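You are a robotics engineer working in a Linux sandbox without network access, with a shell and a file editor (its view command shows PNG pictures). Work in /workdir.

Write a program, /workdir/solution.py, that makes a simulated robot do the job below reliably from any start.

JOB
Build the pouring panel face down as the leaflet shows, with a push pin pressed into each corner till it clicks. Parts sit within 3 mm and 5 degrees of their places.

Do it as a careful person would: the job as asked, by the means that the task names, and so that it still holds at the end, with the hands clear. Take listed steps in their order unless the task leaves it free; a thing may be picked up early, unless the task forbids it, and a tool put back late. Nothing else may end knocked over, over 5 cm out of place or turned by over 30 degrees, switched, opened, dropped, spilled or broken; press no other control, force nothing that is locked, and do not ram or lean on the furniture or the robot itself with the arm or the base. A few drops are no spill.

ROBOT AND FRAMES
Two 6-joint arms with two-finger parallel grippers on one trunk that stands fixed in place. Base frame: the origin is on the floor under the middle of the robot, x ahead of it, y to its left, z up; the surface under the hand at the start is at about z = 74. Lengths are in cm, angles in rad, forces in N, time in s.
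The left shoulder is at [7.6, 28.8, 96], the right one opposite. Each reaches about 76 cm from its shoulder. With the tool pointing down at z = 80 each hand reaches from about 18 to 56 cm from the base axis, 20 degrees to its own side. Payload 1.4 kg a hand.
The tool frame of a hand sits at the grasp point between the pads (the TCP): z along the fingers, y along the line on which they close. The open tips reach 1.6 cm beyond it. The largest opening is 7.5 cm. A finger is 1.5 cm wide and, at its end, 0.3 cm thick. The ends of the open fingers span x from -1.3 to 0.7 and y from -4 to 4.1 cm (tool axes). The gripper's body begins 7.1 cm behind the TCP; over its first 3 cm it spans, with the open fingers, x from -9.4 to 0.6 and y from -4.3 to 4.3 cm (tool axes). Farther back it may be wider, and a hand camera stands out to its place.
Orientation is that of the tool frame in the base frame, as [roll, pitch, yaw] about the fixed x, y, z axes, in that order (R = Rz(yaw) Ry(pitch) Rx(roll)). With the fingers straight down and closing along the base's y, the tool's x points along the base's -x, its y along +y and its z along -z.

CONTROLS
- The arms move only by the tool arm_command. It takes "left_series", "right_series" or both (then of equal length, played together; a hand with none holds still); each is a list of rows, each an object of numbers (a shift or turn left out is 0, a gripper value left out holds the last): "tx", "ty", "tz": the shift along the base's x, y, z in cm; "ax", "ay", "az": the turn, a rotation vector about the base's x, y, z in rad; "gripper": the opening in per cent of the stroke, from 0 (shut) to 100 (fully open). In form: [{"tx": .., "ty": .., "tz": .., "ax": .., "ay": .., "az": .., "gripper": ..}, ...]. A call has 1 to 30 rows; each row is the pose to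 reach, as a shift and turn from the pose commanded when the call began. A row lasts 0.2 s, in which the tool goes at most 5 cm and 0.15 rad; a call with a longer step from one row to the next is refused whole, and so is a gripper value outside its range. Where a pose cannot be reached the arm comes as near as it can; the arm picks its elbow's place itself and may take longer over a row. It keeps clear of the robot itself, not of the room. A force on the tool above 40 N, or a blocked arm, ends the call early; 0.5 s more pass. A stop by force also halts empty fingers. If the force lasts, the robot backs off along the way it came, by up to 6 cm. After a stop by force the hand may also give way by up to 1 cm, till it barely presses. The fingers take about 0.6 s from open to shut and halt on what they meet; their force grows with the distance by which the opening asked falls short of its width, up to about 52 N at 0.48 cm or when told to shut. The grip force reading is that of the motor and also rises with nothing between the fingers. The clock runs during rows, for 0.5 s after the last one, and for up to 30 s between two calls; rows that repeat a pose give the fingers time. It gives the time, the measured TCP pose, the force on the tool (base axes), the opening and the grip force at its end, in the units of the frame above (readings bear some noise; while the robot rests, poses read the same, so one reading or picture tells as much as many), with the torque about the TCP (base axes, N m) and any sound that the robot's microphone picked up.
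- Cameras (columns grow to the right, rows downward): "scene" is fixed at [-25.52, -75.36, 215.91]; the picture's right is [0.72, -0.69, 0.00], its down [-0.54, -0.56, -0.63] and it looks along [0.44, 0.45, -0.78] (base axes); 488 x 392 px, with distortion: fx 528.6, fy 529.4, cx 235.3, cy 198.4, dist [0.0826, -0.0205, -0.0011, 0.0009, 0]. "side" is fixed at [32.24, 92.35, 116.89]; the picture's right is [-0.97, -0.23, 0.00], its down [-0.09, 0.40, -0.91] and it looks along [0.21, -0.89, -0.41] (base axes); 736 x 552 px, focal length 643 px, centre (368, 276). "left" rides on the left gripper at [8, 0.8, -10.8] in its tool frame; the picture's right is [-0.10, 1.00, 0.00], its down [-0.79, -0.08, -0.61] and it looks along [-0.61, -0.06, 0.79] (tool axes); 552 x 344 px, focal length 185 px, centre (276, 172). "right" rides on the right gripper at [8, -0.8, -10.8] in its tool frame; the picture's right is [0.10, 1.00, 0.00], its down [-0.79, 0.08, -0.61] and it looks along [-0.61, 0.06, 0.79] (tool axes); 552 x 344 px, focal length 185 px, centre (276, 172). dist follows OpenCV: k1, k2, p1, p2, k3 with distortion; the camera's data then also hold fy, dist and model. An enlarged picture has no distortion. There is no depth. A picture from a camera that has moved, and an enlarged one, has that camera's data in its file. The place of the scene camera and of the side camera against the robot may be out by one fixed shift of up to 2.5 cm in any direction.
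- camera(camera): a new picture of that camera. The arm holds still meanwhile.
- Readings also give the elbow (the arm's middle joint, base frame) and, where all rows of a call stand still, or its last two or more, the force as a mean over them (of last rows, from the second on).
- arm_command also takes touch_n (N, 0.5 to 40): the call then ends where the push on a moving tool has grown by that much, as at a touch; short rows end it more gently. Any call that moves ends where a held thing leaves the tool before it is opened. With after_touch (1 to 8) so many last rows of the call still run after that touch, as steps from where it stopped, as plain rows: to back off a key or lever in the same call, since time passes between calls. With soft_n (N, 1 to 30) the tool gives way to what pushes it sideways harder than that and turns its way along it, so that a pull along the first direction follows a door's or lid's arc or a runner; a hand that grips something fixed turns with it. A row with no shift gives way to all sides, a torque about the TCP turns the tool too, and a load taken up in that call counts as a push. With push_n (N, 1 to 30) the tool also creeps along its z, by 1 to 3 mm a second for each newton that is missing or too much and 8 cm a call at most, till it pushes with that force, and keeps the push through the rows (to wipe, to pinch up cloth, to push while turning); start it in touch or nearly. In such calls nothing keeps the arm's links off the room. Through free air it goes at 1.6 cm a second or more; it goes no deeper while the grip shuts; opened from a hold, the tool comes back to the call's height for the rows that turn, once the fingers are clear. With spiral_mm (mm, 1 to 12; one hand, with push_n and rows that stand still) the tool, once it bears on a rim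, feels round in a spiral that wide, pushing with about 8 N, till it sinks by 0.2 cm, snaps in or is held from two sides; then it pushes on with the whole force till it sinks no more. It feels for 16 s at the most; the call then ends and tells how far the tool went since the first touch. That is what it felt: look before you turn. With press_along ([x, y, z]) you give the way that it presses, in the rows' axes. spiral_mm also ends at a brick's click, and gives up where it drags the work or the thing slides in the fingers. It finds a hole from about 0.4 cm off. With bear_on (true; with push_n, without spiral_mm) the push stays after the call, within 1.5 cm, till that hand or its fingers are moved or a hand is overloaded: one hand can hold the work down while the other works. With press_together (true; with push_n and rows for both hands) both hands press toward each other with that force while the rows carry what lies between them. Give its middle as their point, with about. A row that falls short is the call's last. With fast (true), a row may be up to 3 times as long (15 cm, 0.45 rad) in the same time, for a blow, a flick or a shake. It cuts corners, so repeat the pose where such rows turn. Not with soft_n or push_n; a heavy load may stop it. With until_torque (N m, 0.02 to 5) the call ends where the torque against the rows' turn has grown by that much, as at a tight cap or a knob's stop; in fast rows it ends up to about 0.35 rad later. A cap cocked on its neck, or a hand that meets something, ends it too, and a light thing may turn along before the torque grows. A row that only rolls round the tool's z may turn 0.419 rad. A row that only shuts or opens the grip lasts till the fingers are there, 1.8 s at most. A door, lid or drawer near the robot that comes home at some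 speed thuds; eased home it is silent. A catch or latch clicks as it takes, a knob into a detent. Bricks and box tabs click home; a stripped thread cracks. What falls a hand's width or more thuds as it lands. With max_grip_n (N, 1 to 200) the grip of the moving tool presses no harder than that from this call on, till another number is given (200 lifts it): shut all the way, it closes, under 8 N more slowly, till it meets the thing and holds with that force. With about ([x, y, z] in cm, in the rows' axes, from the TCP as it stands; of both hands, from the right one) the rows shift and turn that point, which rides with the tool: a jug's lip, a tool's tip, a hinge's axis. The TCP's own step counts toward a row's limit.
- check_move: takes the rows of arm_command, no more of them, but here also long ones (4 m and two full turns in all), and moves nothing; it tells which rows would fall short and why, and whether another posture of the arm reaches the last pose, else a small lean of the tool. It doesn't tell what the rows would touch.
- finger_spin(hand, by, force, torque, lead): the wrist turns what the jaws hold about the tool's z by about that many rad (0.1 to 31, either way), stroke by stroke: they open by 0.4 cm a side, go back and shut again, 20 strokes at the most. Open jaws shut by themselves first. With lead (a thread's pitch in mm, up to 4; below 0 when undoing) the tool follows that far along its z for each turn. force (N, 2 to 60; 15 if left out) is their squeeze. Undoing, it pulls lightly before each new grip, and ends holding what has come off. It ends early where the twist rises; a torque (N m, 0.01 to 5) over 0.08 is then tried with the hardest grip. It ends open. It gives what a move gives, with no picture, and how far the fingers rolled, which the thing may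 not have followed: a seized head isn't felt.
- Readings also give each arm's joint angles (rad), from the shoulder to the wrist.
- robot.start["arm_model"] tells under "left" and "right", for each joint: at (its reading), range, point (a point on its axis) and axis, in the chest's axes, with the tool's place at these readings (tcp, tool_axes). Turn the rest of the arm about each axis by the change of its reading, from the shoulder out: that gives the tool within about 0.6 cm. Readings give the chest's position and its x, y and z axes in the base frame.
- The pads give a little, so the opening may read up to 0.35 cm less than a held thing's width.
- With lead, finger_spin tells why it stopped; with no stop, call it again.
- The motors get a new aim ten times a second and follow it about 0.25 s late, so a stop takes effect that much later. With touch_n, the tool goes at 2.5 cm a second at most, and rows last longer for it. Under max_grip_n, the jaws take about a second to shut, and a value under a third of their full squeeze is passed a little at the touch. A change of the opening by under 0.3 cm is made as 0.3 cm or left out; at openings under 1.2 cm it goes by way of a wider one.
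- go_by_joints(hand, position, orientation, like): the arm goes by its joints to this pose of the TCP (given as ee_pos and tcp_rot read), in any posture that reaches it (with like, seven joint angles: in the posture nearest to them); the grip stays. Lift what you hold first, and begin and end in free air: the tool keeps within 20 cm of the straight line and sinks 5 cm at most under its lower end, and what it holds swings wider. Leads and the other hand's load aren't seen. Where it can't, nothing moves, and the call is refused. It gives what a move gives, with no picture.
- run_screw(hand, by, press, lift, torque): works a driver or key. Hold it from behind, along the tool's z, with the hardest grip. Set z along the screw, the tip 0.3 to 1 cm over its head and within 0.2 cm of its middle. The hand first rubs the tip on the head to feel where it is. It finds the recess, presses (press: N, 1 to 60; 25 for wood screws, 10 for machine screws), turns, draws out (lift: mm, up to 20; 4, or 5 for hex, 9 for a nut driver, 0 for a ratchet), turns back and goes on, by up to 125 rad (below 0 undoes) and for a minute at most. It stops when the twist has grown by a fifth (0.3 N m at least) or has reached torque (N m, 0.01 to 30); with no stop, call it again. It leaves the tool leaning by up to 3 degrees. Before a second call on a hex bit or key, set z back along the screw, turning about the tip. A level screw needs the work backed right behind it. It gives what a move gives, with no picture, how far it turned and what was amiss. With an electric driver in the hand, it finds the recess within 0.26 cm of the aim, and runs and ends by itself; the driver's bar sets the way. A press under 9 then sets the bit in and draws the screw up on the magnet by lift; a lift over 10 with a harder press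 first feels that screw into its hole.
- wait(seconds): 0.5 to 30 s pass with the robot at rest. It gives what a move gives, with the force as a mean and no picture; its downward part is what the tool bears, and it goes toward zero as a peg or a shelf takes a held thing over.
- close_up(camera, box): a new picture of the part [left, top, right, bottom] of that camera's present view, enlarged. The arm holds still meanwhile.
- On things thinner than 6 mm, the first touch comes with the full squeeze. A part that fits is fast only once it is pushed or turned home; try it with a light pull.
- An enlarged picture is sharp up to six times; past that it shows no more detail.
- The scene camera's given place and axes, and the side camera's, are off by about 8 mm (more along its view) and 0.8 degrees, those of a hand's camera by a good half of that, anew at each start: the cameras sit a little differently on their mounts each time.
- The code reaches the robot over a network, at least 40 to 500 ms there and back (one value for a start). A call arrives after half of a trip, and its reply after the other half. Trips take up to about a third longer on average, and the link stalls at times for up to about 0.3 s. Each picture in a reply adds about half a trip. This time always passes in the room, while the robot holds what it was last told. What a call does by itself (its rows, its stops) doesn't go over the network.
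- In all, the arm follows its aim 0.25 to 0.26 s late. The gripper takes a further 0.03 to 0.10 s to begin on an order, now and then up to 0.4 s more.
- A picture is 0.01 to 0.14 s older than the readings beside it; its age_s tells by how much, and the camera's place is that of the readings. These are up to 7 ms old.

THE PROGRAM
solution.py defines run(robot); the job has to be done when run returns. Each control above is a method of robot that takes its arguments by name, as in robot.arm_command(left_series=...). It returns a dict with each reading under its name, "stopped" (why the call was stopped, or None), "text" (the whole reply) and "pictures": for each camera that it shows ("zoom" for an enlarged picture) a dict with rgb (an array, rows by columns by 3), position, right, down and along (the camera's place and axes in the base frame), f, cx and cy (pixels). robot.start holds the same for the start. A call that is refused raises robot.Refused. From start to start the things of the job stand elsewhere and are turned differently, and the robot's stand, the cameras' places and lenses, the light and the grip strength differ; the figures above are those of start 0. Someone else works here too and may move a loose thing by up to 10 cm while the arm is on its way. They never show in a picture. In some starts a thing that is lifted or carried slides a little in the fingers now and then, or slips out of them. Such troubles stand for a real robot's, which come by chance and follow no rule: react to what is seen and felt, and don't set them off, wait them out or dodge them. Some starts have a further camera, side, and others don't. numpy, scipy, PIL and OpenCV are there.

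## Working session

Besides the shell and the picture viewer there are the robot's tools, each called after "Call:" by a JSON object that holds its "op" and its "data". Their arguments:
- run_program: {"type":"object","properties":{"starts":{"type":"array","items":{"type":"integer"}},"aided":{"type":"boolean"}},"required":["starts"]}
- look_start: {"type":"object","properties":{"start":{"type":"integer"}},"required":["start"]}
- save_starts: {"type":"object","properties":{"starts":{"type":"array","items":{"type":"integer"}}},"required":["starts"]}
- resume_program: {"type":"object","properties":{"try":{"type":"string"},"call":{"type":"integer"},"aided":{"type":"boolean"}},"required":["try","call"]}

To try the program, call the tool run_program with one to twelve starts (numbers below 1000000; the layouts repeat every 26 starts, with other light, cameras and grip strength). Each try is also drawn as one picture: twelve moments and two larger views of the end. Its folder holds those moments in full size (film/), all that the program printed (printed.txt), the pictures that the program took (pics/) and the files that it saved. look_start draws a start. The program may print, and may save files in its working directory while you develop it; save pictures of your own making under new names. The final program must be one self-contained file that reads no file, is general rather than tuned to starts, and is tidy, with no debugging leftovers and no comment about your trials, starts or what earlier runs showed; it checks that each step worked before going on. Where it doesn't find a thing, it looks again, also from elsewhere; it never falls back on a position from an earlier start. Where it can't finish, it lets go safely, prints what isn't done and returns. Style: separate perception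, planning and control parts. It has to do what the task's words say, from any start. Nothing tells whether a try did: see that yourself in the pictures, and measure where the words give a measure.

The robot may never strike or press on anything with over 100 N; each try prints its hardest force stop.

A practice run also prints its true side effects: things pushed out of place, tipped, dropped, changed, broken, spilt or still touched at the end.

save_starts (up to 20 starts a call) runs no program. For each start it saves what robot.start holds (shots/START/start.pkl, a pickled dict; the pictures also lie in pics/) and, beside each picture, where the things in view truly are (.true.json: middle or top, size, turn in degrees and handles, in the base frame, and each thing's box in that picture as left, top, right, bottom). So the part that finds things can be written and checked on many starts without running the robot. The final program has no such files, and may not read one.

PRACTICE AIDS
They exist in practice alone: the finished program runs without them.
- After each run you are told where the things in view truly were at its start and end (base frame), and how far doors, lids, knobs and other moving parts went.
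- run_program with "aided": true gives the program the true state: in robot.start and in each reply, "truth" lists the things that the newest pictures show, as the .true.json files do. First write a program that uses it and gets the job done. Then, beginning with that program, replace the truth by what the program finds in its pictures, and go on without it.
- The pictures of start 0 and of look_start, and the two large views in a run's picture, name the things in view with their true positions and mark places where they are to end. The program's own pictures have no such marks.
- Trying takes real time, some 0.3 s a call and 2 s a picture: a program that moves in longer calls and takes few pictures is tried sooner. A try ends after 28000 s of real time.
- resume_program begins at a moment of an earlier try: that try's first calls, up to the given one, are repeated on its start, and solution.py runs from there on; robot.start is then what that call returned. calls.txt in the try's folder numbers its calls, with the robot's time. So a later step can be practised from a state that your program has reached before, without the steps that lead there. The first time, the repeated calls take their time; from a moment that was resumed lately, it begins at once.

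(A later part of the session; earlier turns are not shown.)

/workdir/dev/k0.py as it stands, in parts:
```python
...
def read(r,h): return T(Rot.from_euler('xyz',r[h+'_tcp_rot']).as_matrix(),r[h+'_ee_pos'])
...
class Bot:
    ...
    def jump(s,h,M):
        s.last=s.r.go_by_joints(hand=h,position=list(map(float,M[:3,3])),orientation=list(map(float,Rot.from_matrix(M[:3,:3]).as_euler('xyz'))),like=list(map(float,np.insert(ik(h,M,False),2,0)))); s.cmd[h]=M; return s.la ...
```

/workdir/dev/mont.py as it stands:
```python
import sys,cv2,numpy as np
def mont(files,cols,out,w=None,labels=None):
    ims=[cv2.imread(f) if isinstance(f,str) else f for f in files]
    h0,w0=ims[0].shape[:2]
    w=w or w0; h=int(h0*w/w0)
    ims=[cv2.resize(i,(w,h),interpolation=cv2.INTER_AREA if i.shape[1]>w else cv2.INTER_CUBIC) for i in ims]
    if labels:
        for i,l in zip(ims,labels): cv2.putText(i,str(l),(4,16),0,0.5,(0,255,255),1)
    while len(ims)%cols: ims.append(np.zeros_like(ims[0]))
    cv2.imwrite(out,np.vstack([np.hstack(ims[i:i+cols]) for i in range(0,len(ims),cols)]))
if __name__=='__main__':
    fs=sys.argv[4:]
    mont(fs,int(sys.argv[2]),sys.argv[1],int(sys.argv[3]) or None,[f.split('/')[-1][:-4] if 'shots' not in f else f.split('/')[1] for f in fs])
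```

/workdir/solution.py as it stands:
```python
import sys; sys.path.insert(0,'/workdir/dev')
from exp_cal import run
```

View /workdir/tmp/a.png

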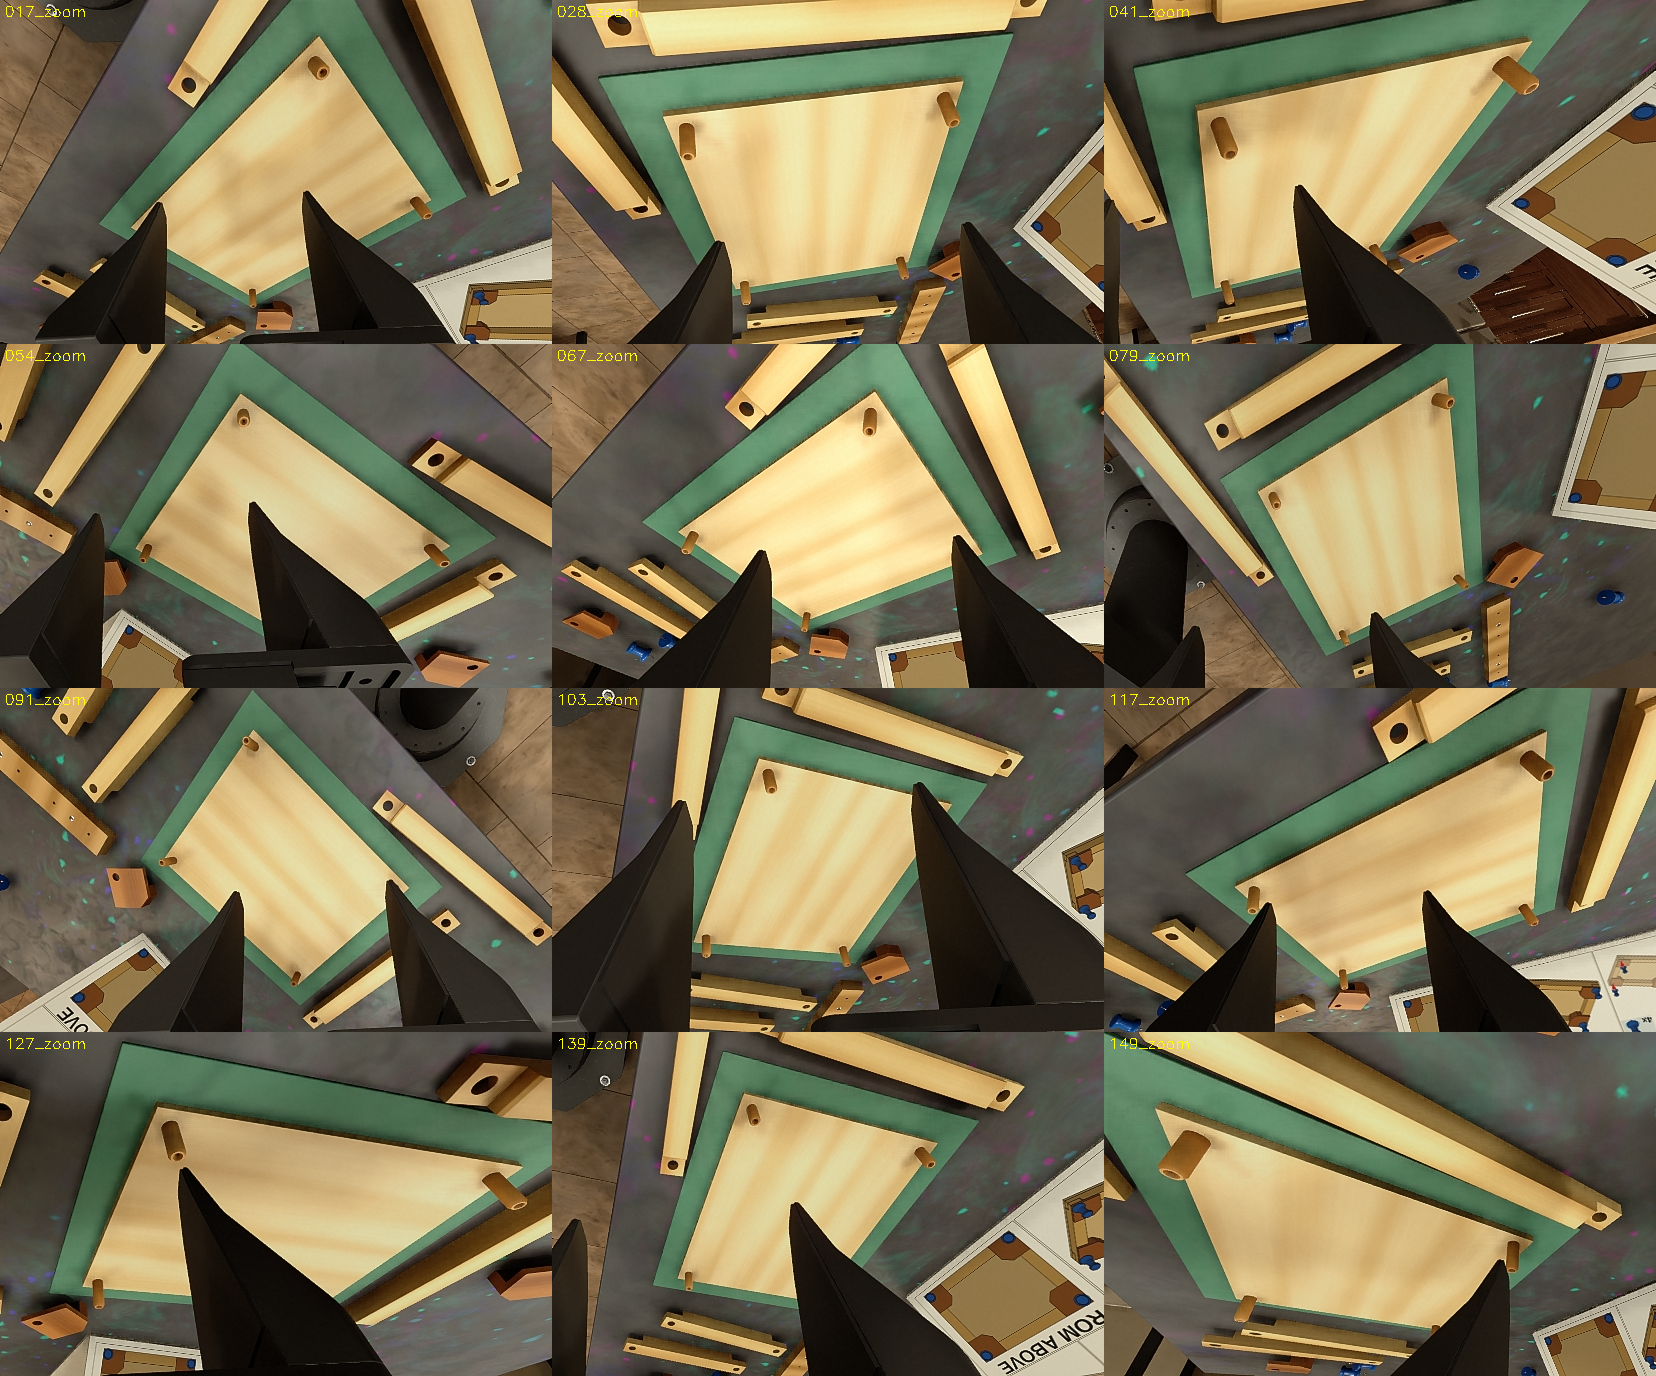

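```bash
mkdir -p /workdir/src; cd /workdir; cat > src/a_base.py <<'E'
"""Builds the pouring panel: long bars, short bars, corner blocks, push pins.

Geometry     poses and the shapes of the parts
Perception   finds parts and fits their edges in the pictures
Kinematics   the arms, and what their readings leave out
Planning     grasps, free places and clear paths
Control      moves, grips and presses
Job          the steps of the leaflet, each checked before the next

Lengths are in cm, angles in rad, forces in N; poses are 4 x 4 matrices.
"""
import itertools

import cv2
import numpy as np
from scipy.optimize import least_squares
from scipy.spatial import ConvexHull
from scipy.spatial.transform import Rotation

# ================================================================= geometry

UP = np.array([0.0, 0.0, 1.0])
DEG = np.pi / 180


def rot_x(a):
    c, s = np.cos(a), np.sin(a)
    return np.array([[1, 0, 0], [0, c, -s], [0, s, c]])


def rot_y(a):
    c, s = np.cos(a), np.sin(a)
    return np.array([[c, 0, s], [0, 1, 0], [-s, 0, c]])


def rot_z(a):
    c, s = np.cos(a), np.sin(a)
    return np.array([[c, -s, 0], [s, c, 0], [0, 0, 1]])


def rot_of(vector):
    return cv2.Rodrigues(np.array(vector, float))[0]


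def vector_of(rot):
    return Rotation.from_matrix(rot).as_rotvec()


def make_pose(rot=None, at=None):
    pose = np.eye(4)
    if rot is not None:
        pose[:3, :3] = rot
    if at is not None:
        pose[:3, 3] = at
    return pose


def flat_pose(x, y, z, yaw=0.0):
    return make_pose(rot_z(yaw), (x, y, z))


def inverse(pose):
    return make_pose(pose[:3, :3].T, -pose[:3, :3].T @ pose[:3, 3])


def carry(pose, points):
    return np.asarray(points, float) @ pose[:3, :3].T + pose[:3, 3]


def shifted(pose, by):
    return make_pose(pose[:3, :3], pose[:3, 3] + by)


def nudged(pose, step):
    """The pose shifted by step[:3] and turned about its own origin by step[3:]."""
    return make_pose(rot_of(step[3:]) @ pose[:3, :3], pose[:3, 3] + step[:3])


def step_between(old, new):
    return np.r_[new[:3, 3] - old[:3, 3], vector_of(new[:3, :3] @ old[:3, :3].T)]


def yaw_of(pose):
    return np.arctan2(pose[1, 0], pose[0, 0])


def wrap(angle):
    return (angle + np.pi) % (2 * np.pi) - np.pi


def norm(vectors):
    return np.linalg.norm(vectors, axis=-1)


def unit(vectors):
    vectors = np.asarray(vectors, float)
    return vectors / np.maximum(norm(vectors), 1e-12)[..., None]


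def angle_between(a, b):
    return np.arccos(np.clip(unit(a) @ unit(b), -1, 1))


def turn_onto(a, b):
    """The smallest rotation that takes direction a to direction b."""
    return rot_of(unit(np.cross(a, b)) * angle_between(a, b))

E
cat > src/b_shapes.py <<'E'

TABLE, MAT, WOOD, DOWEL, CHERRY, BLUE, STEEL, HAND, HOLE, CARD = range(10)


class Shape:
    """Convex solids, with the edges of them that a camera can see."""

    def __init__(self, name):
        self.name = name
        self.solids = []     # (face normals, face offsets, material, middle, radius)
        self.corners = []    # the solids' vertices
        self.lines = []      # (from, to)
        self.rings = []      # (middle, radius, is a hole); their axis is z
        self.barrels = []    # (foot, radius, height); their axis is z

    def solid(self, points, material):
        points = np.array(points, float)
        faces = np.unique(ConvexHull(points).equations.round(7), axis=0)
        middle = (points.min(0) + points.max(0)) / 2
        self.solids.append((faces[:, :3], -faces[:, 3], material, middle, norm(points - middle).max()))
        self.corners.append(points)

    def prism(self, outline, low, high, material):
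        self.solid([(x, y, z) for x, y in outline for z in (low, high)], material)
        for a, b in zip(outline, outline[1:] + outline[:1]):
            for line in (((*a, low), (*b, low)), ((*a, high), (*b, high)), ((*a, low), (*a, high))):
                self.lines.append(np.array(line, float))

    def box(self, x0, x1, y0, y1, low, high, material):
        self.prism([(x0, y0), (x1, y0), (x1, y1), (x0, y1)], low, high, material)

    def turned(self, x, y, profile, material):
        """A convex body of revolution; profile lists (radius, z)."""
        around = np.arange(20) * np.pi / 10
        self.solid([(x + r * np.cos(a), y + r * np.sin(a), z) for r, z in profile for a in around], material)
        for (r0, z0), (r1, z1) in zip(profile, profile[1:]):
            if r0 == r1:
                self.barrels.append((np.array([x, y, z0]), r0, z1 - z0))

    def ring(self, x, y, z, radius, hole=False):
        self.rings.append((np.array([x, y, z], float), radius, hole))

    def edge_points(self, eye, spacing):
        """Points on the edges as seen from eye, their tangents, and which lie on a hole's rim."""
        lines = list(self.lines)
        for foot, radius, height in self.barrels:
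            away = eye - foot
            if np.hypot(*away[:2]) > 1.5 * radius:
                spread = np.arccos(radius / np.hypot(*away[:2]))
                for a in np.arctan2(away[1], away[0]) + np.array([spread, -spread]):
                    start = foot + radius * np.array([np.cos(a), np.sin(a), 0])
                    lines.append((start, start + height * UP))
        points, tangents, holes = [], [], []
        for a, b in lines:
            n = int(np.clip(round(norm(b - a) / spacing), 1, 40))
            points.append(a + np.outer((np.arange(n) + 0.5) / n, b - a))
            tangents.append(np.tile(unit(b - a), (n, 1)))
            holes.append(np.zeros(n, bool))
        for middle, radius, hole in self.rings:
            n = int(np.clip(2 * np.pi * radius / spacing, 10, 48))
            a = np.arange(n) * 2 * np.pi / n
            points.append(middle + radius * np.c_[np.cos(a), np.sin(a), 0 * a])
            tangents.append(np.c_[-np.sin(a), np.cos(a), 0 * a])
            holes.append(np.full(n, hole))
        return np.vstack(points), np.vstack(tangents), np.concatenate(holes)

    def cast(self, eye, rays, shrink=0.0):
        """Where rays from eye first meet the shape (in ray lengths), the material and the normal there."""
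        first = np.full(len(rays), np.inf)
        material = np.zeros(len(rays), int)
        normal = np.zeros((len(rays), 3))
        heading = unit(rays)
        for normals, offsets, stuff, middle, radius in self.solids:
            to_middle = middle - eye
            near = np.flatnonzero(to_middle @ to_middle - (heading @ to_middle) ** 2 < (radius + abs(shrink)) ** 2)
            if not len(near):
                continue
            slope = rays[near] @ normals.T + 1e-12
            reach = (offsets - shrink - normals @ eye) / slope
            entries = np.where(slope < 0, reach, -np.inf)
            entry = entries.max(1)
            hit = (entry < np.where(slope > 0, reach, np.inf).min(1)) & (entry > 0) & (entry < first[near])
            first[near[hit]] = entry[hit]
            material[near[hit]] = stuff
            normal[near[hit]] = normals[entries[hit].argmax(1)]
        return first, material, normal

    def distance(self, points):
        """How far points lie outside the shape; near its corners a little less than that."""
        return np.min([(points @ normals.T - offsets).max(1) for normals, offsets, *_ in self.solids], axis=0)


TABLE_Z = 74.0
MAT_THICK = 0.3
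PANEL_HALF = np.array([10.15, 12.7])
PANEL_THICK = 0.6
PANEL_Z = TABLE_Z + MAT_THICK + PANEL_THICK
BAR_HALF_WIDTH = 1.2
BAR_HEIGHT = 2.0
DOWEL_AT = PANEL_HALF - BAR_HALF_WIDTH
DOWEL_RADIUS = 0.45
DOWEL_HEIGHT = 2.5
HOLE_RADIUS = 0.55
BLOCK_HALF = 2.8
BLOCK_PLATE = 0.5
BLOCK_HEIGHT = 1.9
BLOCK_HOLE = np.array([-1.6, -1.6, BLOCK_HEIGHT])
NEEDLE = 1.1
PIN_HEIGHT = 3.2


def panel_shape():
    """Origin: the middle of the upper face; y runs along the long sides."""
    shape = Shape('panel')
    shape.box(-PANEL_HALF[0], PANEL_HALF[0], -PANEL_HALF[1], PANEL_HALF[1], -PANEL_THICK, 0, WOOD)
    for x, y in DOWEL_AT * [(1, 1), (1, -1), (-1, 1), (-1, -1)]:
        shape.turned(x, y, [(DOWEL_RADIUS, 0), (DOWEL_RADIUS, DOWEL_HEIGHT - 0.2), (0.33, DOWEL_HEIGHT)], DOWEL)
        shape.ring(x, y, 0, DOWEL_RADIUS)
        shape.ring(x, y, DOWEL_HEIGHT, 0.19, hole=True)
    return shape


def mat_shape():
    shape = Shape('mat')
    shape.box(-13, 13, -15.5, 15.5, 0, MAT_THICK, MAT)
    return shape


def bar_shape(name, half, lap_below):
    """Origin: the middle of the underside; x runs along the bar."""
    shape = Shape(name)
    w, shoulder = BAR_HALF_WIDTH, half - 2 * BAR_HALF_WIDTH
    low, high = (0, BAR_HEIGHT / 2) if lap_below else (BAR_HEIGHT / 2, BAR_HEIGHT)
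    shape.box(-half, half, -w, w, low, high, WOOD)
    shape.box(-shoulder, shoulder, -w, w, BAR_HEIGHT - high, BAR_HEIGHT - low, WOOD)
    for x in (w - half, half - w):
        shape.ring(x, 0, high, HOLE_RADIUS, hole=True)
        shape.ring(x, 0, low, HOLE_RADIUS, hole=True)
    return shape


def block_shape():
    """Origin: under the middle of the plate, level with the foot's sole; the hole lies toward -x, -y."""
    shape = Shape('block')
    h, cut, inner = BLOCK_HALF, 1.1, -0.25
    shape.prism([(-h, -h), (h, -h), (h, cut), (cut, h), (-h, h)], BLOCK_HEIGHT - BLOCK_PLATE, BLOCK_HEIGHT, CHERRY)
    shape.prism([(inner, inner), (h, inner), (h, cut), (cut, h), (inner, h)], 0, BLOCK_HEIGHT - BLOCK_PLATE, CHERRY)
    shape.ring(*BLOCK_HOLE, HOLE_RADIUS, hole=True)
    shape.ring(*BLOCK_HOLE[:2], BLOCK_HEIGHT - BLOCK_PLATE, HOLE_RADIUS, hole=True)
    return shape


def pin_shape():
    """Origin: the root of the needle; z runs from there to the head."""
    shape = Shape('pin')
    shape.turned(0, 0, [(1.3, 0), (1.3, 0.25), (0.75, 0.8)], BLUE)
    shape.turned(0, 0, [(0.75, 0.8), (0.75, 2.5)], BLUE)
    shape.turned(0, 0, [(0.75, 2.5), (1.1, 2.85), (1.1, PIN_HEIGHT)], BLUE)
    shape.turned(0, 0, [(0.08, -NEEDLE), (0.08, 0)], STEEL)
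    for radius, z in ((1.3, 0), (1.3, 0.25), (1.1, 2.85), (1.1, PIN_HEIGHT)):
        shape.ring(0, 0, z, radius)
    return shape


PANEL = panel_shape()
MAT_SHAPE = mat_shape()
LONG_BAR = bar_shape('long bar', PANEL_HALF[1], True)
SHORT_BAR = bar_shape('short bar', PANEL_HALF[0], False)
BLOCK = block_shape()
PIN = pin_shape()


class Body:
    """A shape at a pose."""

    def __init__(self, shape, pose):
        self.shape = shape
        self.pose = pose

    def cast(self, eye, rays, shrink=0.0):
        rot = self.pose[:3, :3]
        first, material, normal = self.shape.cast((eye - self.pose[:3, 3]) @ rot, rays @ rot, shrink)
        return first, material, normal @ rot.T

    def distance(self, points):
        return self.shape.distance((points - self.pose[:3, 3]) @ self.pose[:3, :3])

    def corners(self):
        return carry(self.pose, np.vstack(self.shape.corners))

E
cat > dev/build.py <<'E'
import glob,sys
src=''.join(open(f).read() for f in sorted(glob.glob('/workdir/src/*.py')))
open('/workdir/dev/sol.py','w').write(src)
if len(sys.argv)>1:
    if sys.argv[1]=='final': open('/workdir/solution.py','w').write(src)
    else: open('/workdir/solution.py','w').write(src+'\n'+open(sys.argv[1]).read())
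E
python3 dev/build.py
cat > tmp/t.py <<'E'
import sys; sys.path.insert(0,'dev')
from sol import *
import pickle
from mont import mont
ims=[]
for s in (0,1,8):
  D=pickle.load(open(f'runs/006_start{s}/log.pkl','rb'))
  for e in [D['log'][i] for i in (1,50,70)]:
    p=e['pic']; C=make_pose(np.c_[p['right'],p['down'],p['along']],p['position']); im=p['rgb'][...,::-1].copy()
    P=flat_pose(*D['pan']['centre'][:2],PANEL_Z); X,_,_=PANEL.edge_points((inverse(P)@C)[:3,3],.3); X=carry(inverse(C)@P,X); uv=X[:,:2]/X[:,2:]*p['f']+[p['cx'],p['cy']]
    for u in uv: cv2.circle(im,tuple(u.astype(int)),1,(255,0,255),-1)
    ims.append(im)
mont(ims,3,'tmp/a.png')
E
python3 tmp/t.py
```

```text
(no output)
```

View /workdir/tmp/a.png

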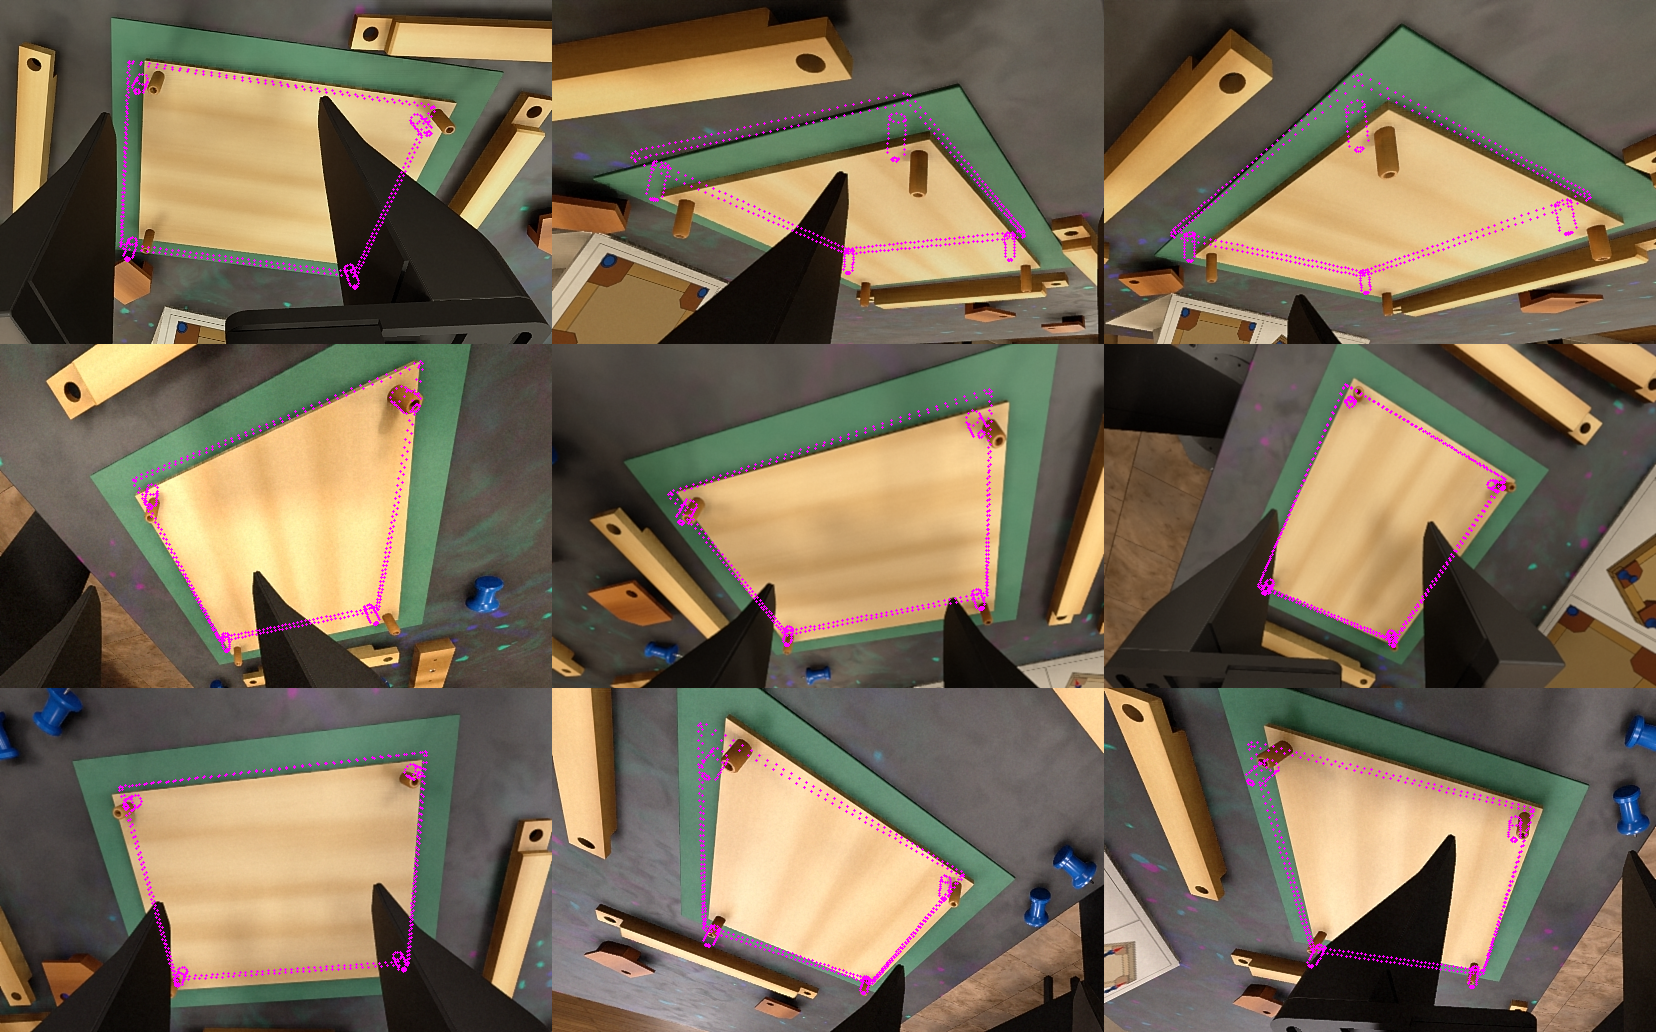

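```bash
cd /workdir; cat > src/c_fit.py <<'E'

# =============================================================== perception

def soft(value, low, high):
    return np.clip((value - low) / (high - low), 0, 1)


def colour_kinds(rgb):
    """How well each colour suits each material, from 0 to 1."""
    r, g, b = rgb[..., 0], rgb[..., 1], rgb[..., 2]
    total = r + g + b + 20
    green = soft((g - r) / total, 0.015, 0.06) * soft((g - b) / total, -0.02, 0.01)
    blue = soft((b - r) / total, 0.08, 0.18) * soft((b - g) / total, 0.02, 0.08)
    warm = soft((r - b) / total, 0.05, 0.13) * (1 - green)
    glare = soft(np.minimum(r, g), 200, 240)
    grey = (1 - np.maximum(np.maximum(green, blue), warm)) * (1 - glare)
    wood = np.maximum(warm, glare)
    dark = 1 - soft(total, 70, 140)
    kinds = np.ones(rgb.shape[:-1] + (10,), np.float32)
    kinds[..., TABLE] = 0.25 + 0.75 * np.maximum(grey, dark)
    kinds[..., MAT] = 0.05 + 0.95 * np.maximum(green, 0.6 * dark)
    kinds[..., WOOD] = kinds[..., DOWEL] = kinds[..., CHERRY] = 0.03 + 0.97 * wood
    kinds[..., BLUE] = 0.03 + 0.97 * np.maximum(blue, 0.3 * glare)
    return kinds


class Camera:
    """Where a picture was taken from; riders are (shape, pose in the camera's frame)."""

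    def __init__(self, pose, riders=()):
        self.pose = pose
        self.riders = list(riders)

    def bodies(self):
        return [Body(shape, self.pose @ pose) for shape, pose in self.riders]


def picture_pose(picture):
    rot = Rotation.from_matrix(np.c_[picture['right'], picture['down'], picture['along']]).as_matrix()
    return make_pose(rot, picture['position'])


class View:
    """One picture without distortion; several may share a camera."""

    def __init__(self, picture, camera, gain=1.0):
        self.camera = camera
        self.focal = picture['f']
        self.centre = np.array([picture['cx'], picture['cy']]) - 0.5
        self.image = cv2.GaussianBlur(np.float32(picture['rgb']), (0, 0), 0.7)
        self.gain = np.float32(gain)
        self.size = np.array(self.image.shape[1::-1])

    def project(self, points):
        local = carry(inverse(self.camera.pose), points)
        depth = local[..., 2]
        return local[..., :2] / np.maximum(depth, 0.1)[..., None] * self.focal + self.centre, depth

    def rays(self, pixels):
        flat = (np.asarray(pixels, float) - self.centre) / self.focal
        return np.concatenate([flat, np.ones(flat.shape[:-1] + (1,))], -1) @ self.camera.pose[:3, :3].T

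    def on_level(self, pixels, height):
        rays, eye = self.rays(pixels), self.camera.pose[:3, 3]
        return eye + rays * ((height - eye[2]) / np.minimum(rays[..., 2], -1e-3))[..., None]

    def inside(self, pixels, margin=0):
        return np.all((pixels >= margin) & (pixels <= self.size - 1 - margin), axis=-1)

    def colours(self, pixels):
        """The colours at pixels, an array of rows by columns by 2, with the camera's cast taken out."""
        rgb = cv2.remap(self.image, np.float32(pixels), None, cv2.INTER_LINEAR, borderMode=cv2.BORDER_REPLICATE)
        return rgb * self.gain


def cast_all(bodies, eye, rays, shrink=0.0):
    first = np.full(len(rays), np.inf)
    material = np.full(len(rays), TABLE)
    normal = np.tile(UP, (len(rays), 1))
    for body in bodies:
        reach, stuff, face = body.cast(eye, rays, shrink)
        nearer = reach < first
        first[nearer], material[nearer], normal[nearer] = reach[nearer], stuff[nearer], face[nearer]
    return first, material, normal


class Matches:
    """The visible edge points of some bodies in one view, with the picture's edges near each."""

    CHOICES = 4

    def __init__(self, view, fitted, scene, reach, step=5.0):
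        self.view = view
        eye = view.camera.pose[:3, 3]
        points, tangents, holes, owner = [], [], [], []
        for index, body in enumerate(fitted):
            local_eye = carry(inverse(body.pose), eye)
            p, t, h = body.shape.edge_points(local_eye, step * max(norm(local_eye), 8) / view.focal)
            points.append(carry(body.pose, p))
            tangents.append(t @ body.pose[:3, :3].T)
            holes.append(h)
            owner.append(np.full(len(p), index))
        points, tangents, holes, owner = map(np.concatenate, (points, tangents, holes, owner))
        pixels, depth = view.project(points)
        along = view.project(points + 0.01 * tangents)[0] - pixels
        keep = np.flatnonzero((depth > 2) & view.inside(pixels, 4) & (norm(along) > 0.002 * view.focal / depth))
        scene = list(scene) + view.camera.bodies()
        keep = keep[cast_all(scene, eye, points[keep] - eye, shrink=0.02)[0] > 0.998]
        along = unit(along[keep])
        across = np.c_[-along[:, 1], along[:, 0]]
        offset = np.maximum(1.2, 0.04 * view.focal / depth[keep])[:, None] * across
        (far0, side0, face0), (far1, side1, face1) = (
            cast_all(scene, eye, view.rays(pixels[keep] + sign * offset)) for sign in (-1, 1))
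        seam = (side0 == side1) & ((face0 * face1).sum(1) > 0.95) & ~holes[keep]
        apart = np.abs(np.minimum(far0, 500) - np.minimum(far1, 500)) > 0.6
        good = (side0 != HAND) & (side1 != HAND) & (apart | ~seam)
        self.sides = np.c_[side0, side1][good]
        keep = keep[good]
        self.points, self.pixels, self.owner, self.holes = points[keep], pixels[keep], owner[keep], holes[keep]
        self.sides[self.holes] = HOLE
        self.across = across[good]
        self.trust = np.where(seam[good], 0.3, 1.0)
        local = carry(inverse(view.camera.pose), self.points)
        slope = np.c_[self.across, -(self.across * local[:, :2]).sum(1) / local[:, 2]]
        self.gradient = view.focal / local[:, 2:] * slope @ view.camera.pose[:3, :3].T
        self.offsets = self.weights = np.zeros((0, self.CHOICES))
        if len(keep):
            self.search(int(np.ceil(reach)) + 3, along[good])

    def search(self, reach, along):
        steps = np.arange(-reach, reach + 1)
        line = self.pixels[:, None] + steps[:, None] * self.across[:, None]
        strips = [self.view.colours(line + k * along[:, None]) for k in (-1.5, 0, 1.5)]
        rgb = sum(strips) / 3
        level = np.sqrt(rgb + 8)
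        change = np.zeros(level.shape[:2])
        change[:, 1:-1] = norm(level[:, 2:] - level[:, :-2]) / 2
        skew = norm(np.sqrt(strips[2] + 8) - np.sqrt(strips[0] + 8)) / 3
        kinds = colour_kinds(rgb)
        rows = np.arange(len(rgb))
        suits = np.zeros_like(change)
        suits[:, 2:-2] = kinds[rows, :-4, self.sides[:, 0]] * kinds[rows, 4:, self.sides[:, 1]]
        before, after = np.roll(change, 1, 1), np.roll(change, -1, 1)
        peak = (change > before) & (change >= after) & self.view.inside(line, 1)
        weight = peak * suits * change ** 2 / (change ** 2 + 0.25 ** 2) * soft(change - skew, 0, 0.6 * change + 1e-6)
        weight *= soft(change, 0.05, 0.12)
        fine = steps + 0.5 * (before - after) / np.minimum(before - 2 * change + after, -1e-6)
        best = np.argsort(-weight, axis=1)[:, :self.CHOICES]
        self.offsets = np.clip(np.take_along_axis(fine, best, 1), -reach, reach)
        self.weights = np.take_along_axis(weight, best, 1)

    def pull(self, pose, mask=True):
        """How the edge points move across their edges, in pixels, with a step of pose."""
        rows = np.c_[self.gradient, np.cross(self.points - pose[:3, 3], self.gradient)]
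        return rows * np.broadcast_to(mask, len(rows))[:, None]


def spread(shift, turn, lift=None, tilt=None):
    """A pose's covariance: sideways shift, turn about z, and shift along z and tilt where they differ."""
    lift, tilt = shift if lift is None else lift, turn if tilt is None else tilt
    return np.diag(np.square([shift, shift, lift, tilt, tilt, turn]))


def lying(shift, turn):
    return spread(shift, turn, 0.003, 0.0003)


class Fit:
    """Moves cameras and bodies till the bodies' edges lie on those in the pictures.

    free maps each camera or body that may move to the covariance of its present pose.
    """

    PIXEL_NOISE = 1.0
    CLUTTER = 0.12

    def __init__(self, views, fitted, scene, free, reach, guesses=0):
        self.views, self.fitted, self.scene = views, list(fitted), scene
        self.things = list(free)
        first = [thing.pose for thing in self.things]
        self.prior = np.zeros((6 * len(free),) * 2)
        for k, thing in enumerate(self.things):
            self.prior[6 * k:6 * k + 6, 6 * k:6 * k + 6] = np.linalg.inv(free[thing])
        self.moved = np.zeros(len(self.prior))
        while True:
            last = reach <= 3
            self.measure(reach, 5.0 if reach < 8 else 8.0)
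            step = self.solve(reach, guesses)
            for k, thing in enumerate(self.things):
                thing.pose = nudged(thing.pose, step[6 * k:6 * k + 6])
                self.moved[6 * k:6 * k + 6] = step_between(first[k], thing.pose)
            if last:
                break
            reach, guesses = max(3, reach / 2.5), 0
        miss = self.offsets - (self.rows @ step)[:, None]
        self.agree = (soft(self.weights, 0.05, 0.4) * np.exp(-0.5 * (miss / 0.9) ** 2)).max(1, initial=0)
        self.covariance = np.linalg.inv(self.information)

    def measure(self, reach, step):
        self.matches = [Matches(view, self.fitted, self.scene, reach, step) for view in self.views]
        blocks = []
        for match in self.matches:
            row = []
            for thing in self.things:
                if thing in self.fitted:
                    row.append(match.pull(thing.pose, match.owner == self.fitted.index(thing)))
                else:
                    row.append(-match.pull(thing.pose, thing is match.view.camera))
            blocks.append(np.hstack(row))
        self.rows = np.vstack(blocks)
        for name in ('offsets', 'weights', 'trust', 'owner', 'holes'):
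            setattr(self, name, np.concatenate([getattr(match, name) for match in self.matches]))

    def likeness(self, step, blur):
        miss = self.offsets - (self.rows @ step)[:, None]
        return self.weights * np.exp(-0.5 * (miss / blur) ** 2)

    def merit(self, step, blur):
        total = self.moved + step
        return self.trust @ np.log(self.CLUTTER + self.likeness(step, blur).sum(1)) - total @ self.prior @ total

    def descend(self, step, blur):
        while True:
            blur = max(blur, 0.6)
            for _ in range(2):
                like = self.likeness(step, blur)
                like *= (self.trust / (self.CLUTTER + like.sum(1)))[:, None] / max(blur, self.PIXEL_NOISE) ** 2
                self.information = self.prior + self.rows.T @ (self.rows * like.sum(1)[:, None])
                step = np.linalg.solve(self.information,
                                       self.rows.T @ (like * self.offsets).sum(1) - self.prior @ self.moved)
            if blur <= 0.6:
                return step
            blur /= 1.35

    def solve(self, reach, guesses):
        still = np.zeros(len(self.prior))
        found = [self.descend(still, blur) for blur in (reach / 2, reach / 6)]
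        if guesses:
            draws = np.random.default_rng(0).multivariate_normal(still, np.linalg.inv(self.prior), guesses)
            draws = sorted(draws, key=lambda step: -self.merit(step, reach / 6))
            found += [self.descend(step, reach / 6) for step in draws[:6]]
        return self.descend(max(found, key=lambda step: self.merit(step, 0.9)), 0.6)

    def support(self, body=None):
        """The share of a body's visible edge that the pictures show, and how many points that is."""
        mine = self.trust * (True if body is None else self.owner == self.fitted.index(body))
        return float(mine @ self.agree / max(mine.sum(), 1)), float(mine @ self.agree)

    def doubt(self, thing):
        k = 6 * self.things.index(thing)
        return self.covariance[k:k + 6, k:k + 6]

E
sed -i 's/int(np.clip(round(norm(b - a) \/ spacing), 1, 40))/int(np.clip(round(norm(b - a) \/ spacing), 1, 150))/' src/b_shapes.py
python3 dev/build.py
cat > dev/viz.py <<'E'
import cv2,numpy as np
from mont import mont
def draw(view,fitted,scene,scale=1,S=None):
    import sol as S0
    S=S or S0
    im=np.clip(view.image[...,::-1],0,255).astype(np.uint8).copy()
    if scale!=1: im=cv2.resize(im,None,fx=scale,fy=scale,interpolation=cv2.INTER_CUBIC)
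    if not fitted: return im
    m=S.Matches(view,fitted,scene,3,4)
    ag=(S.soft(m.weights,0.05,.4)*np.exp(-.5*(m.offsets/.9)**2)).max(1,initial=0)
    for u,a in zip(m.pixels,ag):
        p=tuple(((u+.5)*scale-.5).round().astype(int)); cv2.circle(im,p,0 if scale==1 else 1,(255,255,0) if a>.5 else (255,0,255),-1)
    return im
E
cat > dev/fitcal.py <<'E'
import sys; sys.path.insert(0,'/workdir/dev')
from sol import *
import pickle,time
from viz import *
ims=[]
for run in sys.argv[1:]:
  D=pickle.load(open(f'{run}/log.pkl','rb')); out=[]; t=time.time()
  for i,e in enumerate(D['log']):
    p=e['pic']; cam=Camera(picture_pose(p)); v=View(p,cam)
    P=Body(PANEL,flat_pose(*D['pan']['centre'][:2],PANEL_Z)); M=Body(MAT_SHAPE,flat_pose(*D['pan']['centre'][:2],TABLE_Z))
    f=Fit([v],[P],[P,M],{cam:spread(1,.05)},reach=.16*v.focal,guesses=200)
    f=Fit([v],[P],[P,M],{cam:spread(1,.05)},reach=5)
    e=dict(e); e['given']=picture_pose(p); e['true']=cam.pose; e['sup']=f.support(); e['cov']=f.doubt(cam); del e['pic']; out.append(e)
    if i in (1,50,70): ims.append(draw(v,[P,M],[P,M]))
  print(run,time.time()-t,np.round([e['sup'][0] for e in out],2))
  pickle.dump(out,open(f'{run}/fit.pkl','wb'))
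mont(ims,3,'/workdir/tmp/a.png')
E
export OMP_NUM_THREADS=1 OPENBLAS_NUM_THREADS=1; python3 dev/fitcal.py runs/006_start{0,1,8}
```

```text
runs/006_start0 9.22233772277832 [0.83 0.8  0.66 0.64 0.57 0.84 0.77 0.78 0.74 0.92 0.8  0.8  0.85 0.57
 0.55 0.53 0.61 0.8  0.74 0.74 0.89 0.8  0.62 0.61 0.9  0.77 0.85 0.85
 0.86 0.72 0.82 0.76 0.58 0.78 0.7  0.72 0.91 0.73 0.73 0.71 0.81 0.55
 0.82 0.81 0.61 0.87 0.72 0.73 0.52 0.73 0.7  0.71 0.85 0.72 0.89 0.89
 0.66 0.69 0.64 0.7  0.67 0.83 0.87 0.87 0.78 0.79 0.59 0.57 0.75 0.69
 0.86 0.86 0.74 0.76 0.8  0.8  0.78 0.75 0.84 0.84 0.59 0.63 0.7  0.68
 0.6  0.8  0.55 0.56 0.67 0.72 0.71 0.71 0.73 0.62 0.76 0.73]
runs/006_start1 6.406574010848999 [0.79 0.78 0.71 0.63 0.77 0.74 0.62 0.61 0.8  0.54 0.61 0.67 0.82 0.74
 0.73 0.68 0.56 0.57 0.79 0.76 0.65 0.77 0.73 0.74 0.73 0.69 0.83 0.8
 0.8  0.86 0.74 0.75 0.89 0.73 0.64 0.63 0.75 0.63 0.77 0.79 0.56 0.71
 0.7  0.73 0.62 0.86 0.73 0.75 0.78 0.83 0.79 0.81 0.6  0.77 0.7  0.67
 0.77 0.58 0.65 0.66 0.71 0.68 0.87 0.87 0.83 0.82 0.88 0.87 0.7  0.62
 0.76 0.78 0.86 0.77 0.83 0.81 0.72 0.67 0.81 0.79 0.7  0.85 0.59 0.59
 0.62 0.67 0.82 0.81 0.82 0.67 0.87 0.86 0.6  0.77 0.55 0.59]
runs/006_start8 5.568888902664185 [0.79 0.74 0.82 0.82 0.6  0.75 0.87 0.87 0.76 0.71 0.55 0.57 0.85 0.88
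 0.9  0.89 0.93 0.66 0.8  0.8  0.74 0.86 0.7  0.71 0.7  0.8  0.88 0.88
 0.69 0.78 0.71 0.7  0.78 0.87 0.83 0.82 0.85 0.69 0.88 0.89 0.76 0.8
 0.77 0.75 0.81 0.81 0.83 0.83 0.82 0.84 0.9  0.88 0.64 0.52 0.74 0.73
 0.87 0.73 0.89 0.9  0.75 0.68 0.83 0.85 0.86 0.91 0.77 0.76 0.77 0.85
 0.84 0.83 0.81 0.83 0.64 0.64 0.78 0.85 0.75 0.76 0.75 0.91 0.84 0.85
 0.78 0.85 0.74 0.71 0.81 0.68 0.85 0.85 0.92 0.9  0.64 0.58]
```

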